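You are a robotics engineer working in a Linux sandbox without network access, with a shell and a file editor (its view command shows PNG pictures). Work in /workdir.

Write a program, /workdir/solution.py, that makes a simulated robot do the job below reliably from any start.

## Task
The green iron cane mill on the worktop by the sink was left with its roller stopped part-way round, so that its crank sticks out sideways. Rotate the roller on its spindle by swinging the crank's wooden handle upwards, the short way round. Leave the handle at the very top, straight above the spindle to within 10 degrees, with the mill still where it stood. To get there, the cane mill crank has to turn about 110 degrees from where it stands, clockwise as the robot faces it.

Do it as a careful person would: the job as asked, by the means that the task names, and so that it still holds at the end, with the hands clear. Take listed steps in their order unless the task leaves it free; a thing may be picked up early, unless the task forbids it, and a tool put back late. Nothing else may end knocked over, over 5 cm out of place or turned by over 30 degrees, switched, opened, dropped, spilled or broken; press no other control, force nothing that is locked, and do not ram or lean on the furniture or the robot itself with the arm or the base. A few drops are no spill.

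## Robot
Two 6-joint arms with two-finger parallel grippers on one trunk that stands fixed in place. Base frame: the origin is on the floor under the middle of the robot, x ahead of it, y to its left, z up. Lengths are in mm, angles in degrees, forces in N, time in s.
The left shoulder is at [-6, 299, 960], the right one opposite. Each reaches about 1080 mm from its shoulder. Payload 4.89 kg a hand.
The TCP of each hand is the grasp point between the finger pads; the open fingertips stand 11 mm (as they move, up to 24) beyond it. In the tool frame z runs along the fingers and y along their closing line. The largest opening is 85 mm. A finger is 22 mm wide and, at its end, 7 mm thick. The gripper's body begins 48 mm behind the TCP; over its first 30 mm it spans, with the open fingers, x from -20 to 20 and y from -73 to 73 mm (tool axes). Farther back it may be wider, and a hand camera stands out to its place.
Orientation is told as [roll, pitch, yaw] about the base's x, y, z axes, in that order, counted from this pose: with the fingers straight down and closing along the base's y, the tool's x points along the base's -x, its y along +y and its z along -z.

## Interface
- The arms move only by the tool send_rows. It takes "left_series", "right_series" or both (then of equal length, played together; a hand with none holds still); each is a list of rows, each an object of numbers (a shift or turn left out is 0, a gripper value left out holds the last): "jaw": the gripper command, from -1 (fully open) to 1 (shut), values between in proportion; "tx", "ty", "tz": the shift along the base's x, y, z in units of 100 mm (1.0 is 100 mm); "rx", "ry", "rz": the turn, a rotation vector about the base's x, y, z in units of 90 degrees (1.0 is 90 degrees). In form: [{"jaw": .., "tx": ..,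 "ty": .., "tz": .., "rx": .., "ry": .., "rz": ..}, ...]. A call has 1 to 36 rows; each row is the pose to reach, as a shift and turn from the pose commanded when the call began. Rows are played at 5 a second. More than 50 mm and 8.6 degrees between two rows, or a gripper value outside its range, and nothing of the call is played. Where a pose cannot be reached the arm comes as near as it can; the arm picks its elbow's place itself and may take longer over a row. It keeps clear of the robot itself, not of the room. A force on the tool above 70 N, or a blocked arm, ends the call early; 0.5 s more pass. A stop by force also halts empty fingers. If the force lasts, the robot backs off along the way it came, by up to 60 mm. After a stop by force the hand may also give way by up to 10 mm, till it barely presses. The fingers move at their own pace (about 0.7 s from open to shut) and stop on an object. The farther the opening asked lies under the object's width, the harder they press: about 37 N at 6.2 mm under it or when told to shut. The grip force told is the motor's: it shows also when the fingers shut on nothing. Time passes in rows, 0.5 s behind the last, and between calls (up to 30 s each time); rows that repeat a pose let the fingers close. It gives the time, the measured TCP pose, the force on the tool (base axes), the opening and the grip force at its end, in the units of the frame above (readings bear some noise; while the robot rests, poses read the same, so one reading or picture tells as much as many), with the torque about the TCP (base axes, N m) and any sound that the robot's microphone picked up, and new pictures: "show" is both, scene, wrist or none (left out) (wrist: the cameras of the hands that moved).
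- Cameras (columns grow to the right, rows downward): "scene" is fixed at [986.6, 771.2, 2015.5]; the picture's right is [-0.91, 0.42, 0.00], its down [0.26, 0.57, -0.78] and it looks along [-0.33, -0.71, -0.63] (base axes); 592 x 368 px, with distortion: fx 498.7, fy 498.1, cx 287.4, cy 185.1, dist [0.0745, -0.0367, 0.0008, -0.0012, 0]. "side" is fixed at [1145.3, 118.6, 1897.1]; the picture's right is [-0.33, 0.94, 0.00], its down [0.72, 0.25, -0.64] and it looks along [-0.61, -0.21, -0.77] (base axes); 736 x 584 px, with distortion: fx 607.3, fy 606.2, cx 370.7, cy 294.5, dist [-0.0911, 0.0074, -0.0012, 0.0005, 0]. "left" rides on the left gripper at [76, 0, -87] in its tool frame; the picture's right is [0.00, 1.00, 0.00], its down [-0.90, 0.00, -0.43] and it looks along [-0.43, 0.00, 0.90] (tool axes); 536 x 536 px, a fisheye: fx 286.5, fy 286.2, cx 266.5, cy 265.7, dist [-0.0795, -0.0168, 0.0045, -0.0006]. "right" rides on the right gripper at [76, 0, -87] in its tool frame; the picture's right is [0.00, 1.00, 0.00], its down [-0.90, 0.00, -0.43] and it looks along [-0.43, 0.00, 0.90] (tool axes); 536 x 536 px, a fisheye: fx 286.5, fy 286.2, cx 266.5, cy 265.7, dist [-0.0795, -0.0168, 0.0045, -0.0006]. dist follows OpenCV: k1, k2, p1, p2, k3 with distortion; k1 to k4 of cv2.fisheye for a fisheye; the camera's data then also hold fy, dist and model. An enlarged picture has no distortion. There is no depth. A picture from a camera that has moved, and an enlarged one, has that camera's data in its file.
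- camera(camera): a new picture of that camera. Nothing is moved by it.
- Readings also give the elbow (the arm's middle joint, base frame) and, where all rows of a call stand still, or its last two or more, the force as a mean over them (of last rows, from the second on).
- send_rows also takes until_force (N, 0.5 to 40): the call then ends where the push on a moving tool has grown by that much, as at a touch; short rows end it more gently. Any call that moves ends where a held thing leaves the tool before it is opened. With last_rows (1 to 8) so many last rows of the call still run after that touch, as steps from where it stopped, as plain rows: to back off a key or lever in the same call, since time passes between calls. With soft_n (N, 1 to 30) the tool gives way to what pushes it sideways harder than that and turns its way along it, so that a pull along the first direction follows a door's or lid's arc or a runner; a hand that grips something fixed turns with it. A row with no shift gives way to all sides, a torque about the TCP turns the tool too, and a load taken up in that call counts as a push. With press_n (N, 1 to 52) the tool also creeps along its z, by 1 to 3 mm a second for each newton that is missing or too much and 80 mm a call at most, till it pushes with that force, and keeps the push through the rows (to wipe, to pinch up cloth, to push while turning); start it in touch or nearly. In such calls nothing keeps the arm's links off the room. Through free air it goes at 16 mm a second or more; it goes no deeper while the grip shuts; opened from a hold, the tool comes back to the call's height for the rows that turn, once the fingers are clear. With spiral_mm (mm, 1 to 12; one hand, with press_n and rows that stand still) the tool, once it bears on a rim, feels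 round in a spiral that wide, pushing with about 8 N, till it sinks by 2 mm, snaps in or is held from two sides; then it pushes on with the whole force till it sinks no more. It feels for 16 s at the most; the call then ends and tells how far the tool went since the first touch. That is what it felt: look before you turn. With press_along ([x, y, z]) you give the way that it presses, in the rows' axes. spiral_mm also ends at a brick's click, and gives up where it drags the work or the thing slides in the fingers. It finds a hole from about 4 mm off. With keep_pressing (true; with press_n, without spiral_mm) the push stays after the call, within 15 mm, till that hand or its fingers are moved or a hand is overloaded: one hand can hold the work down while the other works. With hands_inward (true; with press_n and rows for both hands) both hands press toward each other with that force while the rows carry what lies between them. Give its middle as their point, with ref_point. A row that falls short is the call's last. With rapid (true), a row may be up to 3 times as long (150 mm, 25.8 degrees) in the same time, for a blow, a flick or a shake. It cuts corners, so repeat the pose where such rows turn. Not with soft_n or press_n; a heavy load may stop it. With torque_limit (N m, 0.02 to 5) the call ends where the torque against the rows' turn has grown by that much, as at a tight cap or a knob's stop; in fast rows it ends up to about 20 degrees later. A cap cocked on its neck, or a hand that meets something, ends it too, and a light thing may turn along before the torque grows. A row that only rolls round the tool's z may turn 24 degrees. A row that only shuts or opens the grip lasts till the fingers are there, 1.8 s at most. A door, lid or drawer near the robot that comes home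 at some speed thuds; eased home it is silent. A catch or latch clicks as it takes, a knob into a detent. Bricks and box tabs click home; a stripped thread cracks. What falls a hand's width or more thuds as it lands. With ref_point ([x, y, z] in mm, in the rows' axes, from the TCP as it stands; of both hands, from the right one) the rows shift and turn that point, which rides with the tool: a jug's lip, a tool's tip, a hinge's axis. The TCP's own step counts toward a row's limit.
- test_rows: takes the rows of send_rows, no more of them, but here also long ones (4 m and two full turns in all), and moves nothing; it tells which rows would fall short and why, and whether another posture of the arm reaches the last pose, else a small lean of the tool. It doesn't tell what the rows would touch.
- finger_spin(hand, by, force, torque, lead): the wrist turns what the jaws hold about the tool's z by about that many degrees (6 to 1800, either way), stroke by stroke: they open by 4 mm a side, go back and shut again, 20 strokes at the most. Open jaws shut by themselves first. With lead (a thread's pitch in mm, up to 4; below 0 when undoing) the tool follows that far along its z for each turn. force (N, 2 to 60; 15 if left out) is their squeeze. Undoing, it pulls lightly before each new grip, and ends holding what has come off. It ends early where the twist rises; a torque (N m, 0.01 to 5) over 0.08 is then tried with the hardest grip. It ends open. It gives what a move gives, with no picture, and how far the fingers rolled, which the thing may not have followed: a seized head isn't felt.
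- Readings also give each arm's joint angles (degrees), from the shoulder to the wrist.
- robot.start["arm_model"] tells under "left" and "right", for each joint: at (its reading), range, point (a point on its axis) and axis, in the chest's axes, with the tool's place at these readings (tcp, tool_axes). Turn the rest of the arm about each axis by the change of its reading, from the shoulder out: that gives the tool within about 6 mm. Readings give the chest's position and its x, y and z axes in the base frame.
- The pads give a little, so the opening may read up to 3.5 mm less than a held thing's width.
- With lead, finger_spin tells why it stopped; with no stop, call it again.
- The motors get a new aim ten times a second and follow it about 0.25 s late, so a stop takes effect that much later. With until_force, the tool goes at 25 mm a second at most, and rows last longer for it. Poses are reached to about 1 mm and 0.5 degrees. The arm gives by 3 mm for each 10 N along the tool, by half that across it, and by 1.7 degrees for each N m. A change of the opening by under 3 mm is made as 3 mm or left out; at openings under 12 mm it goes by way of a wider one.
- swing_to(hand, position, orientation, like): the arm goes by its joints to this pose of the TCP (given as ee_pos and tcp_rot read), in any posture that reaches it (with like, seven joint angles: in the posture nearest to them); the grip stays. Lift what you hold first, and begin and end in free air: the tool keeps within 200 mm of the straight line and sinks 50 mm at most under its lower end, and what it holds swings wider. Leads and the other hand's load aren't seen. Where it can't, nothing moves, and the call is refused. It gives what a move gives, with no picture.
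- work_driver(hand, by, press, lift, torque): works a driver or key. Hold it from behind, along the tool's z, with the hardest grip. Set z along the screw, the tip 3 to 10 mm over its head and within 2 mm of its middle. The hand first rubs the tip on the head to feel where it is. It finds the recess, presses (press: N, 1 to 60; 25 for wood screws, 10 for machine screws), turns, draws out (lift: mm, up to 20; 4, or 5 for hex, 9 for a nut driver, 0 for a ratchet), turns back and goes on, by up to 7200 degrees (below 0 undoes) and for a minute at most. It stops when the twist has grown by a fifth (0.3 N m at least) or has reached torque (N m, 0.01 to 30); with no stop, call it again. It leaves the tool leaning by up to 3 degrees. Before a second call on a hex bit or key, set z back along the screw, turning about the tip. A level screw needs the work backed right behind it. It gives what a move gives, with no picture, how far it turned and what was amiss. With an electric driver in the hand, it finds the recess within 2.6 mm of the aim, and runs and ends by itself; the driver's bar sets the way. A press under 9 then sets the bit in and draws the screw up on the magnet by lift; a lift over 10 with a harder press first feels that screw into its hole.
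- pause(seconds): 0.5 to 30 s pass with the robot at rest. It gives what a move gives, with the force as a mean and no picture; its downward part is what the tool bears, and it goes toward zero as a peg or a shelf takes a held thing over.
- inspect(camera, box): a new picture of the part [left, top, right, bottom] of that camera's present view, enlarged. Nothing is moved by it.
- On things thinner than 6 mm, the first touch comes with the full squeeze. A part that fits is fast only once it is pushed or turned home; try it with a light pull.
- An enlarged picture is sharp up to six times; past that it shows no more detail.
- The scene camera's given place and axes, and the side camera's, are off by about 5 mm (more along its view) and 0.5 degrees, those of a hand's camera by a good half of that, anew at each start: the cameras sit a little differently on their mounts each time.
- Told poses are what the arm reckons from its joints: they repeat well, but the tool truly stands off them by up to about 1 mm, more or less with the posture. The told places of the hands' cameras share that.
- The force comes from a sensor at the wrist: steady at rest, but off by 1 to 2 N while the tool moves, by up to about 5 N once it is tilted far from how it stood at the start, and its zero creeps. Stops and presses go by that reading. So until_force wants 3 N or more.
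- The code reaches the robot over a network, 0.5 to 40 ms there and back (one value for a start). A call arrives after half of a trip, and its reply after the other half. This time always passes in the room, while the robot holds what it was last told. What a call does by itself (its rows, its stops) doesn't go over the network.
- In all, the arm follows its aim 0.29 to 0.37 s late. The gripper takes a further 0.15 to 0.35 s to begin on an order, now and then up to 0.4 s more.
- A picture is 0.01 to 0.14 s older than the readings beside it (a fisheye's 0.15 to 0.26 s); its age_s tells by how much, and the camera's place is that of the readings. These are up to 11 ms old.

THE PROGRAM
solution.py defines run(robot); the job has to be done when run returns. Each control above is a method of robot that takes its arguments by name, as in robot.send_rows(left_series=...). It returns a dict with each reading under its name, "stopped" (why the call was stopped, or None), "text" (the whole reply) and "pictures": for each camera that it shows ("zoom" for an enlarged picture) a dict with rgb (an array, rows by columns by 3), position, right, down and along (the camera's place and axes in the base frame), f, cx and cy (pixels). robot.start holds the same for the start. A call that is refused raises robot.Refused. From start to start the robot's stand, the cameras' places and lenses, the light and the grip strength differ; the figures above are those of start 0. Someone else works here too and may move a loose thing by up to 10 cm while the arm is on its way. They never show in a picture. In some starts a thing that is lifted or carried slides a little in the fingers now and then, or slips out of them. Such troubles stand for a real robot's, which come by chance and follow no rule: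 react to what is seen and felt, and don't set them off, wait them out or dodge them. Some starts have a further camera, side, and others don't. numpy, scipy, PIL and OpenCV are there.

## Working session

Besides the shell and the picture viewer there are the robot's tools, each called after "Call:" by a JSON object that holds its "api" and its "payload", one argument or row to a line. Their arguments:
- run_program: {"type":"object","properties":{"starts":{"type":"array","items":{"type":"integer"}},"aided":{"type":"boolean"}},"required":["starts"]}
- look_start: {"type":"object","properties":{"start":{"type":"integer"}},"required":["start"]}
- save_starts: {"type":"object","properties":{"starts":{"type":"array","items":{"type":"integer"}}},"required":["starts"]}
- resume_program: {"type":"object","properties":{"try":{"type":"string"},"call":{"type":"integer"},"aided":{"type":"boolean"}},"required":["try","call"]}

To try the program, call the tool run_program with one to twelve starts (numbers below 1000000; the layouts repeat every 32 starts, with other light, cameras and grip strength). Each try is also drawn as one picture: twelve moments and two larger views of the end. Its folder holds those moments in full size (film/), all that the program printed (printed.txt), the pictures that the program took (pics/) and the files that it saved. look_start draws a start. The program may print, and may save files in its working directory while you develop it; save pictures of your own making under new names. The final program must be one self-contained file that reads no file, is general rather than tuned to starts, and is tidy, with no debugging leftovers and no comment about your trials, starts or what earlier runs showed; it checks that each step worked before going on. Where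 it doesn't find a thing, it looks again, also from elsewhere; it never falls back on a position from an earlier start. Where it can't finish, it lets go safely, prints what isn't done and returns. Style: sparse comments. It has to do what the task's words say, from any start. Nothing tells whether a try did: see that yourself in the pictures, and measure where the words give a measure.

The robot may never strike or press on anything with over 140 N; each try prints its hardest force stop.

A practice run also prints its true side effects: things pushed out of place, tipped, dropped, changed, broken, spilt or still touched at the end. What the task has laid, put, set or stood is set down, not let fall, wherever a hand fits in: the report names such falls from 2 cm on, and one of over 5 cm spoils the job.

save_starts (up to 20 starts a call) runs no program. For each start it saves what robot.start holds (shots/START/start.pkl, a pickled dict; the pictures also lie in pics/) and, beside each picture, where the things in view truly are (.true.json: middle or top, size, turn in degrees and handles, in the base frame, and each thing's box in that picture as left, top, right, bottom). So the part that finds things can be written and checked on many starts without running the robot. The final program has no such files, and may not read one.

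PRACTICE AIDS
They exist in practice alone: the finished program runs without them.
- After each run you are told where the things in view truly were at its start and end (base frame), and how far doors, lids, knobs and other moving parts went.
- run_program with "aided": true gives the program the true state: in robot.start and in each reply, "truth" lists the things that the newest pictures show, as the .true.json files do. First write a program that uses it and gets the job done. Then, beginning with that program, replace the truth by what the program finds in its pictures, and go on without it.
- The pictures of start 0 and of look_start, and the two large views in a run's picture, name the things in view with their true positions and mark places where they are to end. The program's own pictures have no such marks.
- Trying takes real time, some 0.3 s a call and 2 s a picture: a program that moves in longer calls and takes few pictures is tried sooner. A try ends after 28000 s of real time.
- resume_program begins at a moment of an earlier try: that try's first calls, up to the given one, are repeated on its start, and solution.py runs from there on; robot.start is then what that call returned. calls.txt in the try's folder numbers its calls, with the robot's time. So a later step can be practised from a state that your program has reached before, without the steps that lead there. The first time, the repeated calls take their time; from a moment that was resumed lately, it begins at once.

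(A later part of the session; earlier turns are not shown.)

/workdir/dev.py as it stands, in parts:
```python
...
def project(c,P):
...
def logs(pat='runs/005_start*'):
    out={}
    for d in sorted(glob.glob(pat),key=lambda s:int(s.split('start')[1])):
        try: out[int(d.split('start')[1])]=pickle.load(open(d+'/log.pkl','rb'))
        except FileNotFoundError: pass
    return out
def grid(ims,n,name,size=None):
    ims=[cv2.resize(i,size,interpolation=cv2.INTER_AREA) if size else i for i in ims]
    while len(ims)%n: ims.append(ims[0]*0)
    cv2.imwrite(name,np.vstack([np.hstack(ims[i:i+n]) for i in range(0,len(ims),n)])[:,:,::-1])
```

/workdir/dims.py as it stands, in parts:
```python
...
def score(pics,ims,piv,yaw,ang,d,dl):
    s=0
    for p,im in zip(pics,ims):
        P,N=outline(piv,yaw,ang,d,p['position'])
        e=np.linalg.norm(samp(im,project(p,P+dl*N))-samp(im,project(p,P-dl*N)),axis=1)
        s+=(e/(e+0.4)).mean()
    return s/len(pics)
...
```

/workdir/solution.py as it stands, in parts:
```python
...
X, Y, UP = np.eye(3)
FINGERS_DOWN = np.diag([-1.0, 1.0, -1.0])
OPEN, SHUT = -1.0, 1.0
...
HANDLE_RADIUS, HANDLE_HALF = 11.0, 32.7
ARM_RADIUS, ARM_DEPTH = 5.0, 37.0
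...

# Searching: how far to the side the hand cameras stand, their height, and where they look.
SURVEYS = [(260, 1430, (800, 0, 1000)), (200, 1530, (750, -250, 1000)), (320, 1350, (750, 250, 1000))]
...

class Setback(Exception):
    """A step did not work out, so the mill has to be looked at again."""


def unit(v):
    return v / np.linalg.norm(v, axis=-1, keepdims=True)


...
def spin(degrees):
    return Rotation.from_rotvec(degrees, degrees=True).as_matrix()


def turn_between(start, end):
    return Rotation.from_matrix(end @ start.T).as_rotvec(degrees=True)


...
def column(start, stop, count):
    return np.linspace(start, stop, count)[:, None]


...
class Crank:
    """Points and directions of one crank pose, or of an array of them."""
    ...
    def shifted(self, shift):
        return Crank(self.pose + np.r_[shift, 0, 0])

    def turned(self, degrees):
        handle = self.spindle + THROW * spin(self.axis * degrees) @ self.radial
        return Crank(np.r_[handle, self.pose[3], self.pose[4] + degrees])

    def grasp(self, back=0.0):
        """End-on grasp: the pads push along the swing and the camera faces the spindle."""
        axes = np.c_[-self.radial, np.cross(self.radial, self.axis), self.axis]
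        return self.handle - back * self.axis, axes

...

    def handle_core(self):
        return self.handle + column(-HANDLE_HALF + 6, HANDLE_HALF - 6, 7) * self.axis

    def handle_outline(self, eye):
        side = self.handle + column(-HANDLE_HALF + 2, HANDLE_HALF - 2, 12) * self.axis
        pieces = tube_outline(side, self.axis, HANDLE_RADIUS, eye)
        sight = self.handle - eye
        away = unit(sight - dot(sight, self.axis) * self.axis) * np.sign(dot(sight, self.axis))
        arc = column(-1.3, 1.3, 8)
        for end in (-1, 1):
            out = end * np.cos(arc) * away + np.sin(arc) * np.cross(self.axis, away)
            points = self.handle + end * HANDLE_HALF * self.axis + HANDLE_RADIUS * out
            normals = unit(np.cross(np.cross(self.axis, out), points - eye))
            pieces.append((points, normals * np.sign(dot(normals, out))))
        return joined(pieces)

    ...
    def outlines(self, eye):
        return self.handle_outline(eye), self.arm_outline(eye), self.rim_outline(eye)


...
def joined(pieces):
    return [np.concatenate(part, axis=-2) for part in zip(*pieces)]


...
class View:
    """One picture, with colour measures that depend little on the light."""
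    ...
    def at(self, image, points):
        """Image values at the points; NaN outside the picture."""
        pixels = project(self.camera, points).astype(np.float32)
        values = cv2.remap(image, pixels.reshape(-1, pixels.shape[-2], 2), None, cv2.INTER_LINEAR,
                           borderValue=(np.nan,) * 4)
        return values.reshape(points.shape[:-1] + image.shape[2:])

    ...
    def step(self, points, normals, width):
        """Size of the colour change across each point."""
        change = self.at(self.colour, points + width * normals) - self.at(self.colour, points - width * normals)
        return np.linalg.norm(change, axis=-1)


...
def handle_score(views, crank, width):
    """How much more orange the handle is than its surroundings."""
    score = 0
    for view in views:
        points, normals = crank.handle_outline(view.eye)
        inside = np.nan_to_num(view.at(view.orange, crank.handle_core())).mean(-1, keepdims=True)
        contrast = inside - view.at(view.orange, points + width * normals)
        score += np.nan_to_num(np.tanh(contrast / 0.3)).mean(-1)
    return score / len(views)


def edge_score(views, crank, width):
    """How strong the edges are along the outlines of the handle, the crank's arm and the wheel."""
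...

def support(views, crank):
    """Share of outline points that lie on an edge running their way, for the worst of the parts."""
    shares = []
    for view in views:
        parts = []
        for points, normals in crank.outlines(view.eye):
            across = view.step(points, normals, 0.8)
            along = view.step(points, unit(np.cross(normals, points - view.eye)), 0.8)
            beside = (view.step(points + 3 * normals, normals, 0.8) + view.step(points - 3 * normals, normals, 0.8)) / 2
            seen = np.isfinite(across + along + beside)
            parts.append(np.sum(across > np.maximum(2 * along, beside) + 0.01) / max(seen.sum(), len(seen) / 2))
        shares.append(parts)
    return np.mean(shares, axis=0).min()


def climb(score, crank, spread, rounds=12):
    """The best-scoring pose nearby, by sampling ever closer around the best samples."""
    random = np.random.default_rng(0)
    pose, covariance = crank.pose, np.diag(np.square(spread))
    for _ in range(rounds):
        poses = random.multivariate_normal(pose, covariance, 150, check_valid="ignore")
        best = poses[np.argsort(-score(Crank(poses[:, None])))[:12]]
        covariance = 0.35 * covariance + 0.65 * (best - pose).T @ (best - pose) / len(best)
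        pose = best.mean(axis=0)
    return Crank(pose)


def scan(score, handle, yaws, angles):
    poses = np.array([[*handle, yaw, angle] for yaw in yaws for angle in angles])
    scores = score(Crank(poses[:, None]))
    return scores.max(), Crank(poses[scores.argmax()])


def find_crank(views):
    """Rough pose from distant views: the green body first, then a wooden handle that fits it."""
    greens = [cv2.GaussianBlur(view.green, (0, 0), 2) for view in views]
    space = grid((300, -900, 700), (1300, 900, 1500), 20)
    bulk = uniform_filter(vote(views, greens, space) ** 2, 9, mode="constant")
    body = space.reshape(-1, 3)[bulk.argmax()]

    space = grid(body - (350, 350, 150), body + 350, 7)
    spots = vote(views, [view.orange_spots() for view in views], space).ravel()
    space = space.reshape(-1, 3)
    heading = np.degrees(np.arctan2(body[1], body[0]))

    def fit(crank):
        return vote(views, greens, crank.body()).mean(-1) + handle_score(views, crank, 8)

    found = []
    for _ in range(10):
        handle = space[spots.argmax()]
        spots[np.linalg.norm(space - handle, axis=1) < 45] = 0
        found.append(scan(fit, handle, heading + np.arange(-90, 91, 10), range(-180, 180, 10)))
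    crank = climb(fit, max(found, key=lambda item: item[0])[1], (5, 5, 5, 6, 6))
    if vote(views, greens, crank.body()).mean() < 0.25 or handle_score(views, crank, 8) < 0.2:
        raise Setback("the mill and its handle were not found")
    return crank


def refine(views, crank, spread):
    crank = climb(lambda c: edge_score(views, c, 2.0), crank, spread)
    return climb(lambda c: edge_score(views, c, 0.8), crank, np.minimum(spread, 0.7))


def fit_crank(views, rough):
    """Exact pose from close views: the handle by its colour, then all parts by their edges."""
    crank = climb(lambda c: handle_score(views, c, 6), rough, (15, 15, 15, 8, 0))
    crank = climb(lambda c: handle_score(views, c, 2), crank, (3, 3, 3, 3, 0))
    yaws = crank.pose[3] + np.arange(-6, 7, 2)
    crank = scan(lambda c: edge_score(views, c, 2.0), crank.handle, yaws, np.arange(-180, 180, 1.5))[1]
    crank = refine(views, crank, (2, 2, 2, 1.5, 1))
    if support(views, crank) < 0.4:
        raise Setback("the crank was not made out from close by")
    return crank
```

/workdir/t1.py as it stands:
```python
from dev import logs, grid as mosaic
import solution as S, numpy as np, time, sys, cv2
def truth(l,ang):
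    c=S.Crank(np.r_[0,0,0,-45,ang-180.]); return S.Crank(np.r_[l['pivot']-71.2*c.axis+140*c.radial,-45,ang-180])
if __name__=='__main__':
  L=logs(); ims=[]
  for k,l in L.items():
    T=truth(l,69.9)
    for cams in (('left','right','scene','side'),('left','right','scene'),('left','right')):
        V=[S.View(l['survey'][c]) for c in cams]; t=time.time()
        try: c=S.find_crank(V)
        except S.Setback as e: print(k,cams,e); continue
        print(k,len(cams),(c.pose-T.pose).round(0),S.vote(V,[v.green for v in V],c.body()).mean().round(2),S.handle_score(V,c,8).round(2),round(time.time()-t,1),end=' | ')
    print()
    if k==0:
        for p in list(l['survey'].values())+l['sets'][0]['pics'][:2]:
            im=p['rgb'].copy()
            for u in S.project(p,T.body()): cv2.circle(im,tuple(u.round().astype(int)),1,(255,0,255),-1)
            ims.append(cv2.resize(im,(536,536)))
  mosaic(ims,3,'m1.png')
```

View /workdir/m1.png

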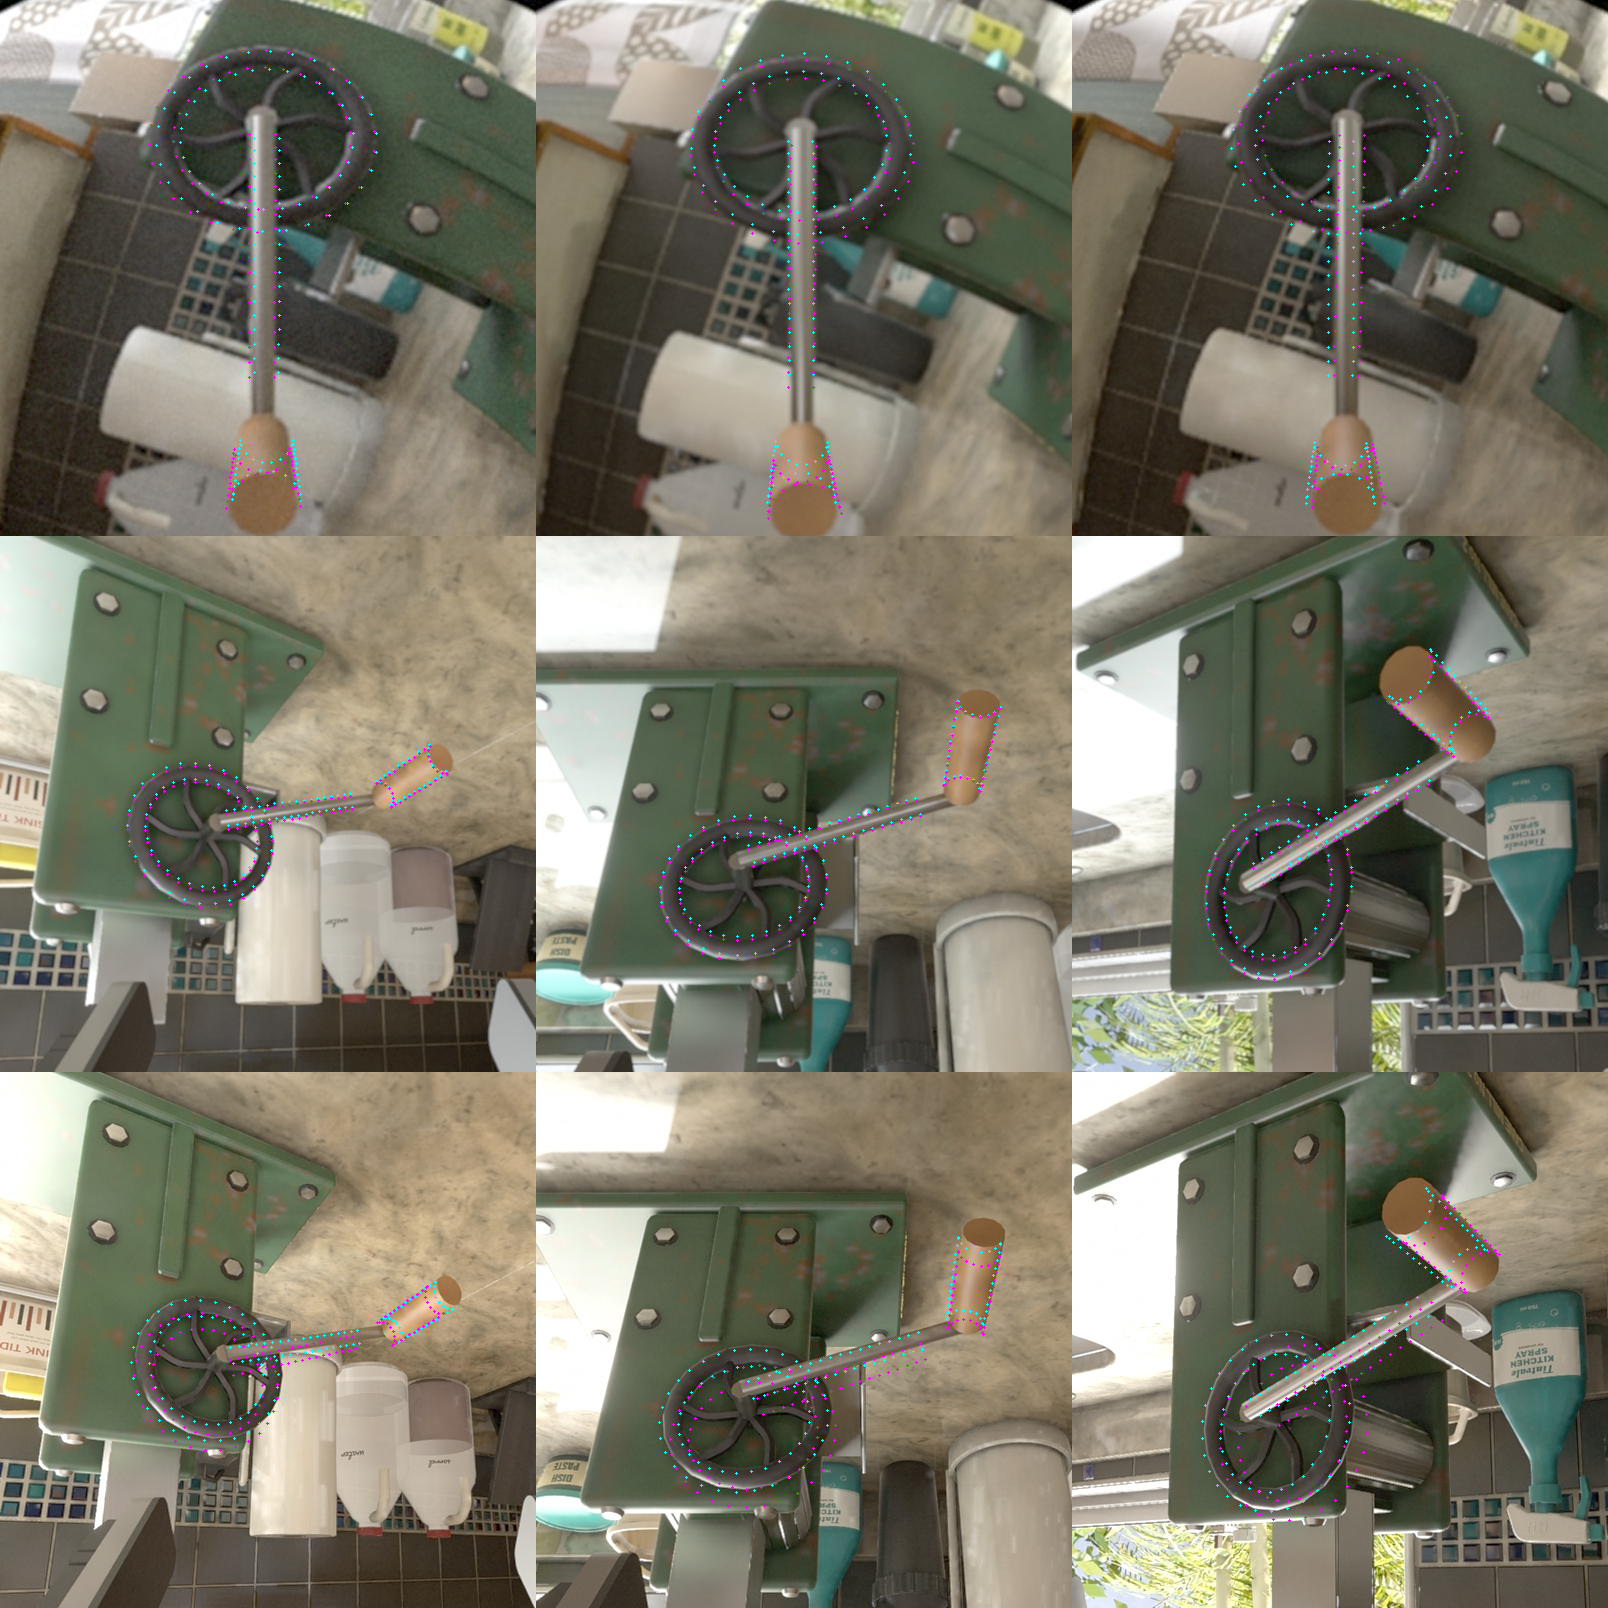

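```bash
cd /workdir; python3 - <<'EOF'
s=open('solution.py').read()
s=s.replace("out = end * np.cos(arc) * away + np.sin(arc) * np.cross(self.axis, away)","out = np.sin(arc) * np.cross(self.axis, away) - end * np.cos(arc) * away")
s=s.replace('''    def handle_core(self):
        return self.handle + column(-HANDLE_HALF + 6, HANDLE_HALF - 6, 7) * self.axis

''','')
s=s.replace('''        inside = np.nan_to_num(view.at(view.orange, crank.handle_core())).mean(-1, keepdims=True)
        contrast = inside - view.at(view.orange, points + width * normals)
''','''        contrast = view.at(view.orange, points - width * normals) - view.at(view.orange, points + width * normals)
''')
open('solution.py','w').write(s)
EOF
python3 t2.py; python3 t1.py
```

```text
0 70 [ 3.6   1.43  0.86 -0.29  0.26  0.65] [0. 0. 0. 0. 0. 0.] bad 0.31 0.4
0 pre [-4.37  0.7  -1.38  0.62  0.78  0.43] [2.4 1.1 0.3 0.9 0.2 0. ] bad 0.4
0 180 [ 2.51  1.89  1.39 -0.01  0.17  0.64] [0. 0. 0. 0. 0. 0.] bad 0.32 0.4
1 70 [-3.66  1.21 -3.23  0.18 -0.09  0.67] [0.1 0.1 0.1 0.1 0.  0. ] bad 0.34 0.4
1 pre [-3.2   0.7   2.38  0.97 -0.2   0.62] [0.3 0.1 0.  0.1 0.  0. ] bad 0.25
1 180 [-3.66  1.6  -3.31  0.47 -0.27  0.61] [0. 0. 0. 0. 0. 0.] bad 0 0.4
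2 70 [-0.09  0.84 -1.78 -0.08 -0.49  0.56] [0. 0. 0. 0. 0. 0.] bad 0.26 0.3
2 pre [-2.79  2.38  1.69  0.78  0.13  0.5 ] [0.9 0.5 0.1 0.3 0.1 0. ] bad 0.42
2 180 [-1.33  0.88 -0.37 -0.08 -0.06  0.44] [0. 0. 0. 0. 0. 0.] bad 0.33 0.4
3 70 [ 0.59  1.17 -5.16 -0.23 -0.51  0.64] [0. 0. 0. 0. 0. 0.] bad 0.32 0.4
3 pre [-1.92 -0.95  0.39  0.55 -0.4   0.56] [0.5 0.3 0.1 0.2 0.1 0. ] bad 0.4
3 180 [-0.03 -0.03 -4.23 -0.37 -0.05  0.62] [0. 0. 0. 0. 0. 0.] bad 0.27 0.4
5 70 [ 0.45  2.01 -1.77  0.17  0.29  0.7 ] [0. 0. 0. 0. 0. 0.] bad 0.56 0.4
5 pre [ 2.48 -2.85 -0.67  0.45  0.37  0.49] [6.1 2.4 1.  1.7 0.4 0.1] bad 0.27
5 180 [-0.27  2.43 -2.1   0.36 -0.22  0.63] [0. 0. 0. 0. 0. 0.] bad 0.16 0.4
7 70 [-1.42 -2.9   3.28  0.57  0.86  0.47] [0. 0. 0. 0. 0. 0.] bad 0.11 0.4
7 pre [ 6.6  -2.42 -0.62  0.76  0.55  0.41] [3.3 1.4 0.5 0.4 0.2 0.1] bad 0.4
7 180 [ 0.01 -0.72  0.81  0.51 -0.8   0.48] [0. 0. 0. 0. 0. 0.] bad 0.16 0.4
9 70 [ 1.2   2.38  0.82 -0.27  0.15  0.68] [0. 0. 0. 0. 0. 0.] bad 0 0.4
9 pre [ 0.24  1.29 -1.33  0.79  0.42  0.55] [0.3 0.2 0.1 0.1 0.  0. ] bad 0.22
9 180 [ 0.57  2.02  0.46 -0.02  0.27  0.67] [0. 0. 0. 0. 0. 0.] bad 0.14 0.4
13 70 [-0.2   0.47 -1.95  0.45  0.12  0.67] [0. 0. 0. 0. 0. 0.] bad 0.23 0.4
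13 pre [ 1.57 -2.57  1.66  0.98  0.65  0.48] [1.3 0.6 0.2 0.6 0.1 0. ] bad 0.25
13 180 [-0.24  0.79 -2.35 -0.4   0.17  0.66] [0.  0.  0.  0.1 0.  0. ] bad 0.14 0.4
18 70 [-0.98  0.39  2.27  0.33 -0.22  0.61] [0. 0. 0. 0. 0. 0.] bad 0.12 0.4
18 pre [ 0.15  2.67 -1.16  1.31  0.42  0.48] [1.6 0.4 0.5 0.3 0.5 0.1] bad 0.42
18 180 [-1.91  1.22  2.41  0.08 -0.21  0.6 ] [0. 0. 0. 0. 0. 0.] bad 0.16 0.4
22 70 [-1.85 -0.43 -0.16  0.12 -0.33  0.63] [0. 0. 0. 0. 0. 0.] bad 0.17 0.4
22 pre [0.65 0.5  2.25 0.06 0.22 0.57] [0.2 0.1 0.  0.  0.  0. ] bad 0.38
22 180 [-2.07 -0.6  -0.26 -0.04 -0.01  0.68] [0. 0. 0. 0. 0. 0.] bad 0.18 0.4
24 70 [-0.7   0.55 -2.   -0.65 -0.37  0.67] [0. 0. 0. 0. 0. 0.] bad 0.12 0.4
24 pre [-4.12 -0.13  2.57  0.09  0.4   0.53] [0.2 0.1 0.  0.1 0.  0. ] bad 0.33
24 154 [-1.32 -0.34 -1.68  0.17  0.38  0.69] [0. 0. 0. 0. 0. 0.] bad 0.29 0.4
24 pre [-2.81 -1.59 -0.23 -0.79  0.6   0.52] [0.  0.1 0.  0.1 0.  0. ] bad 0.33
24 180 [-4.39 -2.97 -2.08  0.15  1.93  0.7 ] [0. 0. 0. 0. 0. 0.] bad 0.25 0.4
38 70 [ 0.97  2.56 -3.5  -0.01 -0.07  0.49] [0.1 0.  0.  0.2 0.2 0. ] bad 0.12 0.4
38 pre [-2.42 -0.48  0.85 -0.43  0.51  0.49] [0.6 0.4 0.1 0.2 0.  0. ] bad 0.32
38 132 [ 1.59  1.67 -4.43 -0.29  0.01  0.54] [0. 0. 0. 0. 0. 0.] bad 0.31 0.4
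38 pre [-2.73  1.15 -3.03  0.06 -0.86  0.47] [12.9  6.7  3.7  1.3  0.6  0.1] bad 0.32
38 180 [ 0.3   1.19 -3.7   0.31  0.14  0.52] [0. 0. 0. 0. 0. 0.] bad 0.27 0.4
0 4 [ 6. -3. -2. -0.  4.] 0.77 0.5 0.7 | 0 3 [15. -3. -6.  1.  5.] 0.78 0.72 0.5 | 0 2 [18. -3. -7.  4.  9.] 0.85 0.63 0.4 | 
1 4 [-1. -1. -1.  0.  5.] 0.77 0.72 0.6 | 1 3 [-3. -1. -1. 10. 12.] 0.8 0.62 0.5 | 1 2 [ 1.  2. -4.  5.  9.] 0.95 0.64 0.4 | 
2 4 [-2.  1. -7. -2.  1.] 0.74 0.6 0.6 | 2 3 [ 1.  3. -8.  1.  5.] 0.8 0.62 0.5 | 2 2 [ 3.  3. -9.  5.  9.] 0.93 0.54 0.4 | 
3 4 [-2. -1.  1.  1.  7.] 0.81 0.59 0.6 | 3 3 [-4. -3. -0. -0.  5.] 0.83 0.67 0.5 | 3 2 [ 3. -3. -4.  5.  9.] 0.96 0.62 0.4 | 
5 4 [1. 3. 1. 3. 9.] 0.62 0.61 0.6 | 5 3 [-2.  3.  4.  5. 10.] 0.63 0.57 0.5 | 5 2 [-6.  4.  5.  6. 10.] 0.82 0.47 0.4 | 
7 4 [-3.  1. -3.  1.  4.] 0.71 0.69 0.6 | 7 3 [-6.  2. -2. -0.  2.] 0.8 0.65 0.5 | 7 2 [-6.  1. -0.  5.  7.] 0.93 0.58 0.4 | 
9 4 [ 2. -0.  1.  1.  7.] 0.63 0.62 0.6 | 9 3 [ 7.  2. -6.  2.  6.] 0.67 0.67 0.5 | 9 2 [ 9.  1. -7.  5. 10.] 0.81 0.62 0.4 | 
13 4 [ 5.  4. -4.  2.  6.] 0.64 0.61 0.6 | 13 3 [ 7.  4. -4.  2.  7.] 0.73 0.6 0.5 | 13 2 [ 2.  2.  1.  6. 11.] 0.84 0.55 0.4 | 
18 4 [-1.  2.  1.  4.  8.] 0.79 0.61 0.6 | 18 3 [-5.  2.  1.  4.  6.] 0.82 0.65 0.5 | 18 2 [ 1.  0. -1.  4.  7.] 0.96 0.62 0.4 | 
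22 4 [ 5. -1. -5.  1.  6.] 0.78 0.7 0.6 | 22 3 [ 5. -2. -5.  2.  6.] 0.81 0.67 0.5 | 22 2 [ 4. -1. -5.  5.  9.] 0.89 0.55 0.3 | 
24 4 [-5.  0.  1.  2.  5.] 0.74 0.69 0.6 | 24 3 [-8.  0.  1.  2.  4.] 0.7 0.64 0.5 | 24 2 [ 4. -1. -5.  6. 10.] 0.91 0.63 0.4 | 
38 4 [-1.  0. -4.  7. 15.] 0.66 0.63 0.6 | 38 3 [-0. -0. -4.  7. 11.] 0.69 0.63 0.5 | 38 2 [ 11.  -1. -11.   5.   9.] 0.88 0.63 0.4 | 
```

```bash
cd /workdir; cat > t4.py <<'EOF'
from dev import logs
from t1 import truth
import solution as S, numpy as np, time
np.set_printoptions(suppress=True,linewidth=200,precision=2)
def parts(views,crank,mode):
    sh=[]
    for view in views:
        pr=[]
        for P,N in crank.outlines(view.eye):
            Tn=S.unit(np.cross(N,P-view.eye))
            if mode==0:
                a=view.step(P,N,.8); al=view.step(P,Tn,.8); b=(view.step(P+3*N,N,.8)+view.step(P-3*N,N,.8))/2
                pr.append(np.mean(a>np.maximum(2*al,b)+.01))
            elif mode==1:
                a=view.step(P,N,1.8); al=view.step(P,Tn,1.8)
                pr.append(np.mean(a>2*al+.03))
            elif mode==2:
                a=view.step(P,N,1.8); al=view.step(P,Tn,1.8)
                pr.append(np.mean(np.nan_to_num((a-al)/(a+al+.03))))
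            elif mode==3:
                a=view.step(P,N,1.8); al=view.step(P,Tn,1.8); b=view.step(P+4*N,N,1.8)
                pr.append(np.mean(a>np.maximum(1.5*al,b)+.02))
        sh.append(pr)
    return np.mean(sh,0)
L=logs(); rng=np.random.default_rng(1)
res={(pre,g):[] for pre in (0,1) for g in (0,1)}
for k,l in L.items():
    for s in l['sets']:
        T=truth(l,s['angle']); V=[S.View(p) for p in s['pics']]; pre=int(bool(s.get('pre')))
        c0=S.refine(V,T,(3,3,3,.1,.1)) if pre else S.fit_crank(V,T)
        f=lambda c:np.r_[np.concatenate([parts(V,c,m) for m in range(4)]),S.handle_score(V,c,3)]
        res[pre,1].append(f(c0))
        for i in range(10):
            if pre: c=S.refine(V,T.shifted(S.unit(rng.normal(0,1,3)*[1,1,0])*rng.uniform(15,100)),(3,3,3,.1,.1))
            else: c=S.refine(V,S.Crank(T.pose+rng.normal(0,1,5)*[10,10,10,10,25]*rng.choice([[0,0,0,1,1],[1,1,1,1,1]])),(2,2,2,1.5,1))
            if np.linalg.norm(c.handle-c0.handle)>12 or np.linalg.norm(c.spindle-c0.spindle)>12: res[pre,0].append(f(c))
for pre in (0,1):
    g,b=np.array(res[pre,1]),np.array(res[pre,0]); print('pre',pre,len(g),len(b))
    for m in range(4):
        G,B=g[:,3*m:3*m+3],b[:,3*m:3*m+3]
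        print(m,'good min',G.min(0),'med',np.median(G,0),'| min-part good',np.sort(G.min(1))[:3],'bad',np.sort(B.min(1))[-3:],'| mean good',np.sort(G.mean(1))[:3],'bad',np.sort(B.mean(1))[-3:])
    print('handle',np.sort(g[:,-1])[:3],np.sort(b[:,-1])[-5:])
EOF
python3 t4.py
```

```text
pre 0 26 173
0 good min [0.7  0.53 0.44] med [0.86 0.77 0.63] | min-part good [0.44 0.47 0.48] bad [0.39 0.39 0.42] | mean good [0.62 0.66 0.67] bad [0.49 0.5  0.53]
1 good min [0.72 0.76 0.56] med [0.83 0.83 0.62] | min-part good [0.56 0.59 0.59] bad [0.49 0.54 0.58] | mean good [0.72 0.72 0.72] bad [0.61 0.62 0.64]
2 good min [0.54 0.58 0.36] med [0.59 0.65 0.38] | min-part good [0.36 0.36 0.36] bad [0.29 0.32 0.36] | mean good [0.5  0.51 0.52] bad [0.38 0.39 0.42]
3 good min [0.73 0.66 0.54] med [0.85 0.78 0.6 ] | min-part good [0.54 0.54 0.56] bad [0.43 0.45 0.49] | mean good [0.69 0.71 0.71] bad [0.54 0.54 0.57]
handle [0.56 0.58 0.64] [0.8  0.8  0.8  0.81 0.81]
pre 1 14 109
0 good min [0.8  0.67 0.42] med [0.9  0.89 0.53] | min-part good [0.42 0.47 0.47] bad [0.4  0.42 0.42] | mean good [0.68 0.72 0.74] bad [0.61 0.68 0.68]
1 good min [0.75 0.83 0.57] med [0.85 0.92 0.65] | min-part good [0.57 0.57 0.62] bad [0.53 0.55 0.57] | mean good [0.75 0.77 0.78] bad [0.7  0.79 0.79]
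2 good min [0.54 0.65 0.35] med [0.58 0.75 0.4 ] | min-part good [0.35 0.36 0.36] bad [0.3  0.31 0.33] | mean good [0.54 0.55 0.56] bad [0.48 0.58 0.59]
3 good min [0.82 0.83 0.47] med [0.93 0.9  0.57] | min-part good [0.47 0.48 0.53] bad [0.53 0.55 0.57] | mean good [0.74 0.76 0.77] bad [0.68 0.73 0.75]
handle [0.03 0.48 0.74] [0.62 0.62 0.63 0.64 0.74]
```

```bash
cd /workdir; python3 - <<'EOF'
s=open('solution.py').read()
a=s.index('def support('); b=s.index('def climb(')
s=s[:a]+'''def support(views, crank):
    """Share of outline points that lie on an edge running their way."""
    shares = []
    for view in views:
        for points, normals in crank.outlines(view.eye):
            across = view.step(points, normals, 1.8)
            along = view.step(points, unit(np.cross(normals, points - view.eye)), 1.8)
            outside = view.step(points + 4 * normals, normals, 1.8)
            shares.append(np.mean(across > np.maximum(1.5 * along, outside) + 0.02))
    return np.mean(shares)


'''+s[b:]
a=s.index('def scan('); b=s.index('def find_crank(')
s=s[:a]+'''def best_of(score, poses):
    poses = np.array(poses)
    scores = score(Crank(poses[:, None]))
    return scores.max(), Crank(poses[scores.argmax()])


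def scan(score, handle, yaws, angles):
    return best_of(score, [[*handle, yaw, angle] for yaw in yaws for angle in angles])


'''+s[b:]
s=s.replace("support(views, crank) < 0.4","support(views, crank) < 0.58")
a=s.index('# Searching:'); b=s.index('class Setback')
s=s[:a]+'''# Searching: the left hand camera's place (the right one mirrors it) and the point both look at.
SURVEYS = [((340, 280, 1430), (800, 0, 1000)),
           ((380, 220, 1490), (750, -200, 950)),
           ((360, 300, 1350), (750, 200, 1000))]
# Measuring: the camera's bearings and elevations, seen from the crank.
CLOSE_VIEWS = [((-30, 18), (0, 28), (30, 14)), ((-20, 24), (6, 12), (22, 22))]
VIEW_RANGE = 350.0
# How far the TCP stands back from the handle's middle: when clear of it, for a last look, and to grip.
CLEAR, LAST_LOOK, GRIP = 160.0, 75.0, 6.0
STROKE = 14.0
GIVE_ACROSS, GIVE_ALONG = 0.15, 0.3
AIM, TOLERANCE = 4.0, 10.0
ROUNDS = 7


'''+s[b:]
s+='''

def refit_crank(view, crank):
    """Check from one view that the crank is still in place, and even out the camera's error."""
    shifts = grid((-48, -48, -8), (49, 49, 9), 4).reshape(-1, 3)
    seen = best_of(lambda c: edge_score([view], c, 2.5), [crank.shifted(shift).pose for shift in shifts])[1]
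    seen = refine([view], seen, (2, 2, 2, 0, 0))
    shift = seen.handle - crank.handle
    along = shift @ crank.axis
    across = shift - along * crank.axis
    if np.linalg.norm(across) > 12 or abs(along) > 18 or support([view], seen) < 0.5:
        raise Setback("the crank is no longer where it was measured")
    return crank.shifted(across / 2)


class Hand:
    """One arm, moved by absolute poses: a TCP position and a matrix of tool axes."""

    def __init__(self, robot, side):
        self.robot, self.side = robot, side
        self.reading = robot.start
        self.pose = position, axes = self.measured()
        self.shoulder = np.array(robot.start["chest position"]) + robot.start["arm_model"][side]["point"][0]
        self.lens = robot.start["pictures"][side]
        self.lens_place = axes.T @ (self.lens["position"] - position)
        self.lens_axes = axes.T @ np.c_[self.lens["right"], self.lens["down"], self.lens["along"]]

    def read(self, name):
        return np.array(self.reading[f"{self.side}_{name}"], float)

    def measured(self):
        tilt = Rotation.from_euler("xyz", self.read("tcp_rot"), degrees=True).as_matrix()
        return self.read("ee_pos"), tilt @ FINGERS_DOWN

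    def play(self, poses, jaw, **options):
        """Pass through the poses and settle at the last; tells whether the hand got there."""
        position, axes = self.pose
        rows = []
        for to_position, to_axes in poses + poses[-1:] * 2:
            values = np.r_[(to_position - position) / 100, turn_between(axes, to_axes) / 90, jaw]
            rows.append(dict(zip(("tx", "ty", "tz", "rx", "ry", "rz", "jaw"), values.tolist())))
        self.reading = self.robot.send_rows(**{f"{self.side}_series": rows}, **options)
        position, axes = self.measured()
        arrived = (not self.reading["stopped"] and np.linalg.norm(position - poses[-1][0]) < 5
                   and np.linalg.norm(turn_between(axes, poses[-1][1])) < 4)
        # Under load the arm gives, so rows then count from the commanded pose.
        self.pose = poses[-1] if arrived and jaw == SHUT else (position, axes)
        return arrived

    def move(self, to_position, to_axes, step=35.0, **options):
        position, axes = self.pose
        shift, turn = to_position - position, turn_between(axes, to_axes)
        count = int(max(np.linalg.norm(shift) / step, np.linalg.norm(turn) / 7.5)) + 1
        parts = np.arange(1, count + 1) / count
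        return self.play([(position + part * shift, spin(part * turn) @ axes) for part in parts], OPEN, **options)

    def set_jaw(self, jaw):
        self.play([self.pose] * 2, jaw)

    def look_from(self, eye, target):
        """Put the camera at eye, with the target in the part of its picture that the fingers leave free."""
        along = unit(np.subtract(target, eye))
        right = unit(np.cross(UP, along))
        axes = np.c_[right, np.cross(along, right), along] @ spin(-14 * X) @ self.lens_axes.T
        self.move(eye - axes @ self.lens_place, axes)
        if self.reading["stopped"]:
            raise Setback(f"the {self.side} arm was stopped: {self.reading['stopped']}")

    def enlarged_view(self, points):
        position, axes = self.measured()
        right, down, along = (axes @ self.lens_axes).T
        camera = dict(self.lens, position=position + axes @ self.lens_place, right=right, down=down, along=along)
        pixels = project(camera, points)
        middle, half = (pixels.min(0) + pixels.max(0)) / 2, np.ptp(pixels, axis=0).max() / 2 + 30
        box = np.clip(np.r_[middle - half, middle + half], 0, min(self.lens["rgb"].shape[:2]) - 1)
        return View(self.robot.inspect(camera=self.side, box=box.astype(int).tolist())["pictures"]["zoom"])


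def take_view(robot, camera):
    return View(robot.camera(camera=camera)["pictures"][camera])


def survey(robot, hands, eye, target):
    for hand in hands:
        hand.look_from(np.multiply(eye, (1, 1 if hand.side == "left" else -1, 1)), target)
    return find_crank([take_view(robot, camera) for camera in robot.start["pictures"]])


def measure(hand, rough, directions):
    middle = (rough.handle + rough.spindle + ARM_DEPTH * rough.axis) / 2
    # Views from above the handle show it against the worktop rather than the wooden cupboards.
    anchor = np.r_[middle[:2], max(rough.handle[2], rough.spindle[2])]
    views = []
    for bearing, elevation in np.radians(directions):
        level = np.sin(bearing) * rough.left - np.cos(bearing) * rough.axis
        eye = anchor + VIEW_RANGE * (np.cos(elevation) * level + np.sin(elevation) * UP)
        hand.look_from(eye, middle)
        views.append(hand.enlarged_view(joined(rough.outlines(eye))[0]))
    return fit_crank(views, rough)


def check_grip(hand):
    if abs(hand.read("gripper_width") - 2 * HANDLE_RADIUS) > 4:
        raise Setback("the handle is not between the fingers")


def turn_to_top(hand, crank):
    """Grip the handle and carry it round the spindle, easing the arc wherever it strains the mill."""
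    unloaded = hand.read("wrist_force")
    hand.set_jaw(SHUT)
    check_grip(hand)
    strokes = int(np.ceil(abs(crank.angle) / STROKE))
    stroke = -crank.angle / strokes
    for _ in range(strokes):
        load = hand.read("wrist_force") - unloaded
        if np.linalg.norm(load) > 30:
            raise Setback("the crank strains against the hand")
        ease = GIVE_ACROSS * (load @ crank.radial) * crank.radial + GIVE_ALONG * (load @ crank.axis) * crank.axis
        path = [crank.shifted(part * ease).turned(part * stroke) for part in np.linspace(0, 1, 8)[1:]]
        if not hand.play([step.grasp(GRIP) for step in path], SHUT, until_force=22):
            raise Setback("the crank did not follow the swing")
        check_grip(hand)
        crank = path[-1]
    return crank


def let_go(hand):
    hand.set_jaw(OPEN)
    position, axes = hand.pose
    hand.move(position - (CLEAR - GRIP) * axes[:, 2], axes, step=15)


def swing(hand, crank):
    """Bring the handle to the top and draw the hand back; returns the pose that the crank should have."""
    if not hand.move(*crank.grasp(CLEAR)):
        raise Setback("the hand cannot get in front of the handle")
    try:
        if not hand.move(*crank.grasp(LAST_LOOK), step=5, until_force=8):
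            raise Setback("the way to the handle is blocked")
        crank = refit_crank(take_view(hand.robot, hand.side), crank)
        if not hand.move(*crank.grasp(GRIP), step=5, until_force=8):
            raise Setback("the fingers did not get round the handle")
        return turn_to_top(hand, crank)
    finally:
        let_go(hand)


def report(crank, start):
    if crank is None:
        print("Not done: the handle was not seen standing at the top.")
    elif abs(crank.angle) > TOLERANCE:
        print(f"Not done: the handle stands {abs(crank.angle):.0f} degrees from the top.")
    elif start is not None and np.linalg.norm(crank.spindle - start.spindle) > 20:
        print("The handle is at the top, but the mill no longer stands where it stood.")
    else:
        print(f"Done: the handle stands {abs(crank.angle):.1f} degrees from the top.")


def run(robot):
    hands = [Hand(robot, "right"), Hand(robot, "left")]
    expected = crank = start = None
    setbacks = 0
    for rounds_left in reversed(range(ROUNDS)):
        try:
            crank = None
            if expected is None:
                expected = survey(robot, hands, *SURVEYS[setbacks % len(SURVEYS)])
            # The arm that stands most nearly in line with the spindle works with a free wrist.
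            hand = min(hands, key=lambda h: abs((h.shoulder - expected.spindle) @ expected.left))
            crank = measure(hand, expected, CLOSE_VIEWS[setbacks % len(CLOSE_VIEWS)])
            if abs(crank.angle) <= AIM or not rounds_left:
                break
            start = crank
            expected = swing(hand, crank)
        except (Setback, robot.Refused) as reason:
            print(f"Setback: {reason}.")
            expected = None
            setbacks += 1
    report(crank, start)
'''
open('solution.py','w').write(s)
EOF
cat > t5.py <<'EOF'
from dev import logs
from t1 import truth
import solution as S, numpy as np, time
np.set_printoptions(suppress=True,linewidth=200,precision=1)
L=logs(); rng=np.random.default_rng(1)
for k,l in L.items():
    s0,s=l['sets'][:2]; T=truth(l,69.9)
    c=S.fit_crank([S.View(p) for p in s0['pics']],T); V=S.View(s['pics'][0]); t=time.time()
    c2=S.refit_crank(V,c); t=time.time()-t
    fr=np.c_[T.axis,T.radial,np.cross(T.axis,T.radial)]
    acc=[]
    for i in range(12):
        d=S.unit(rng.normal(0,1,3)*[1,1,0])*rng.uniform(20,100)
        try: S.refit_crank(V,c.shifted(d)); acc.append(d@fr)
        except S.Setback: pass
    print(k,(c.handle-T.handle)@fr,(c2.handle-T.handle)@fr,round(t,1),'wrongly accepted',acc)
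EOF
python3 t5.py
```

```text
0 [1.5 3.  2. ] [ 1.5  0.3 -0.1] 0.3 wrongly accepted []
1 [-3.4 -0.5 -3.6] [-3.4 -1.1 -0.8] 0.2 wrongly accepted []
2 [-0.6  1.1 -1.5] [-0.6 -0.6 -0.1] 0.3 wrongly accepted []
3 [-0.4  3.  -4.4] [-0.4  0.8 -2.4] 0.3 wrongly accepted []
5 [-1.1  2.3 -1.1] [-1.1  1.5 -0.9] 0.3 wrongly accepted []
7 [ 1.1 -4.   2. ] [ 1.  -0.4  1.4] 0.3 wrongly accepted []
9 [-0.8  2.1  1.6] [-0.8  2.3  0.3] 0.3 wrongly accepted []
13 [-0.5  0.8 -1.8] [-0.5  0.2 -0.2] 0.2 wrongly accepted []
18 [-0.9 -1.2  2. ] [-0.9  1.3  0.6] 0.3 wrongly accepted []
22 [-1.  -1.5 -0.7] [-1.   0.4  0.8] 0.3 wrongly accepted []
24 [-0.9  0.6 -1.9] [-0.9 -1.2 -0.5] 0.3 wrongly accepted []
38 [-1.1  3.6 -2.4] [-1.1  0.3 -1.4] 0.3 wrongly accepted []
```

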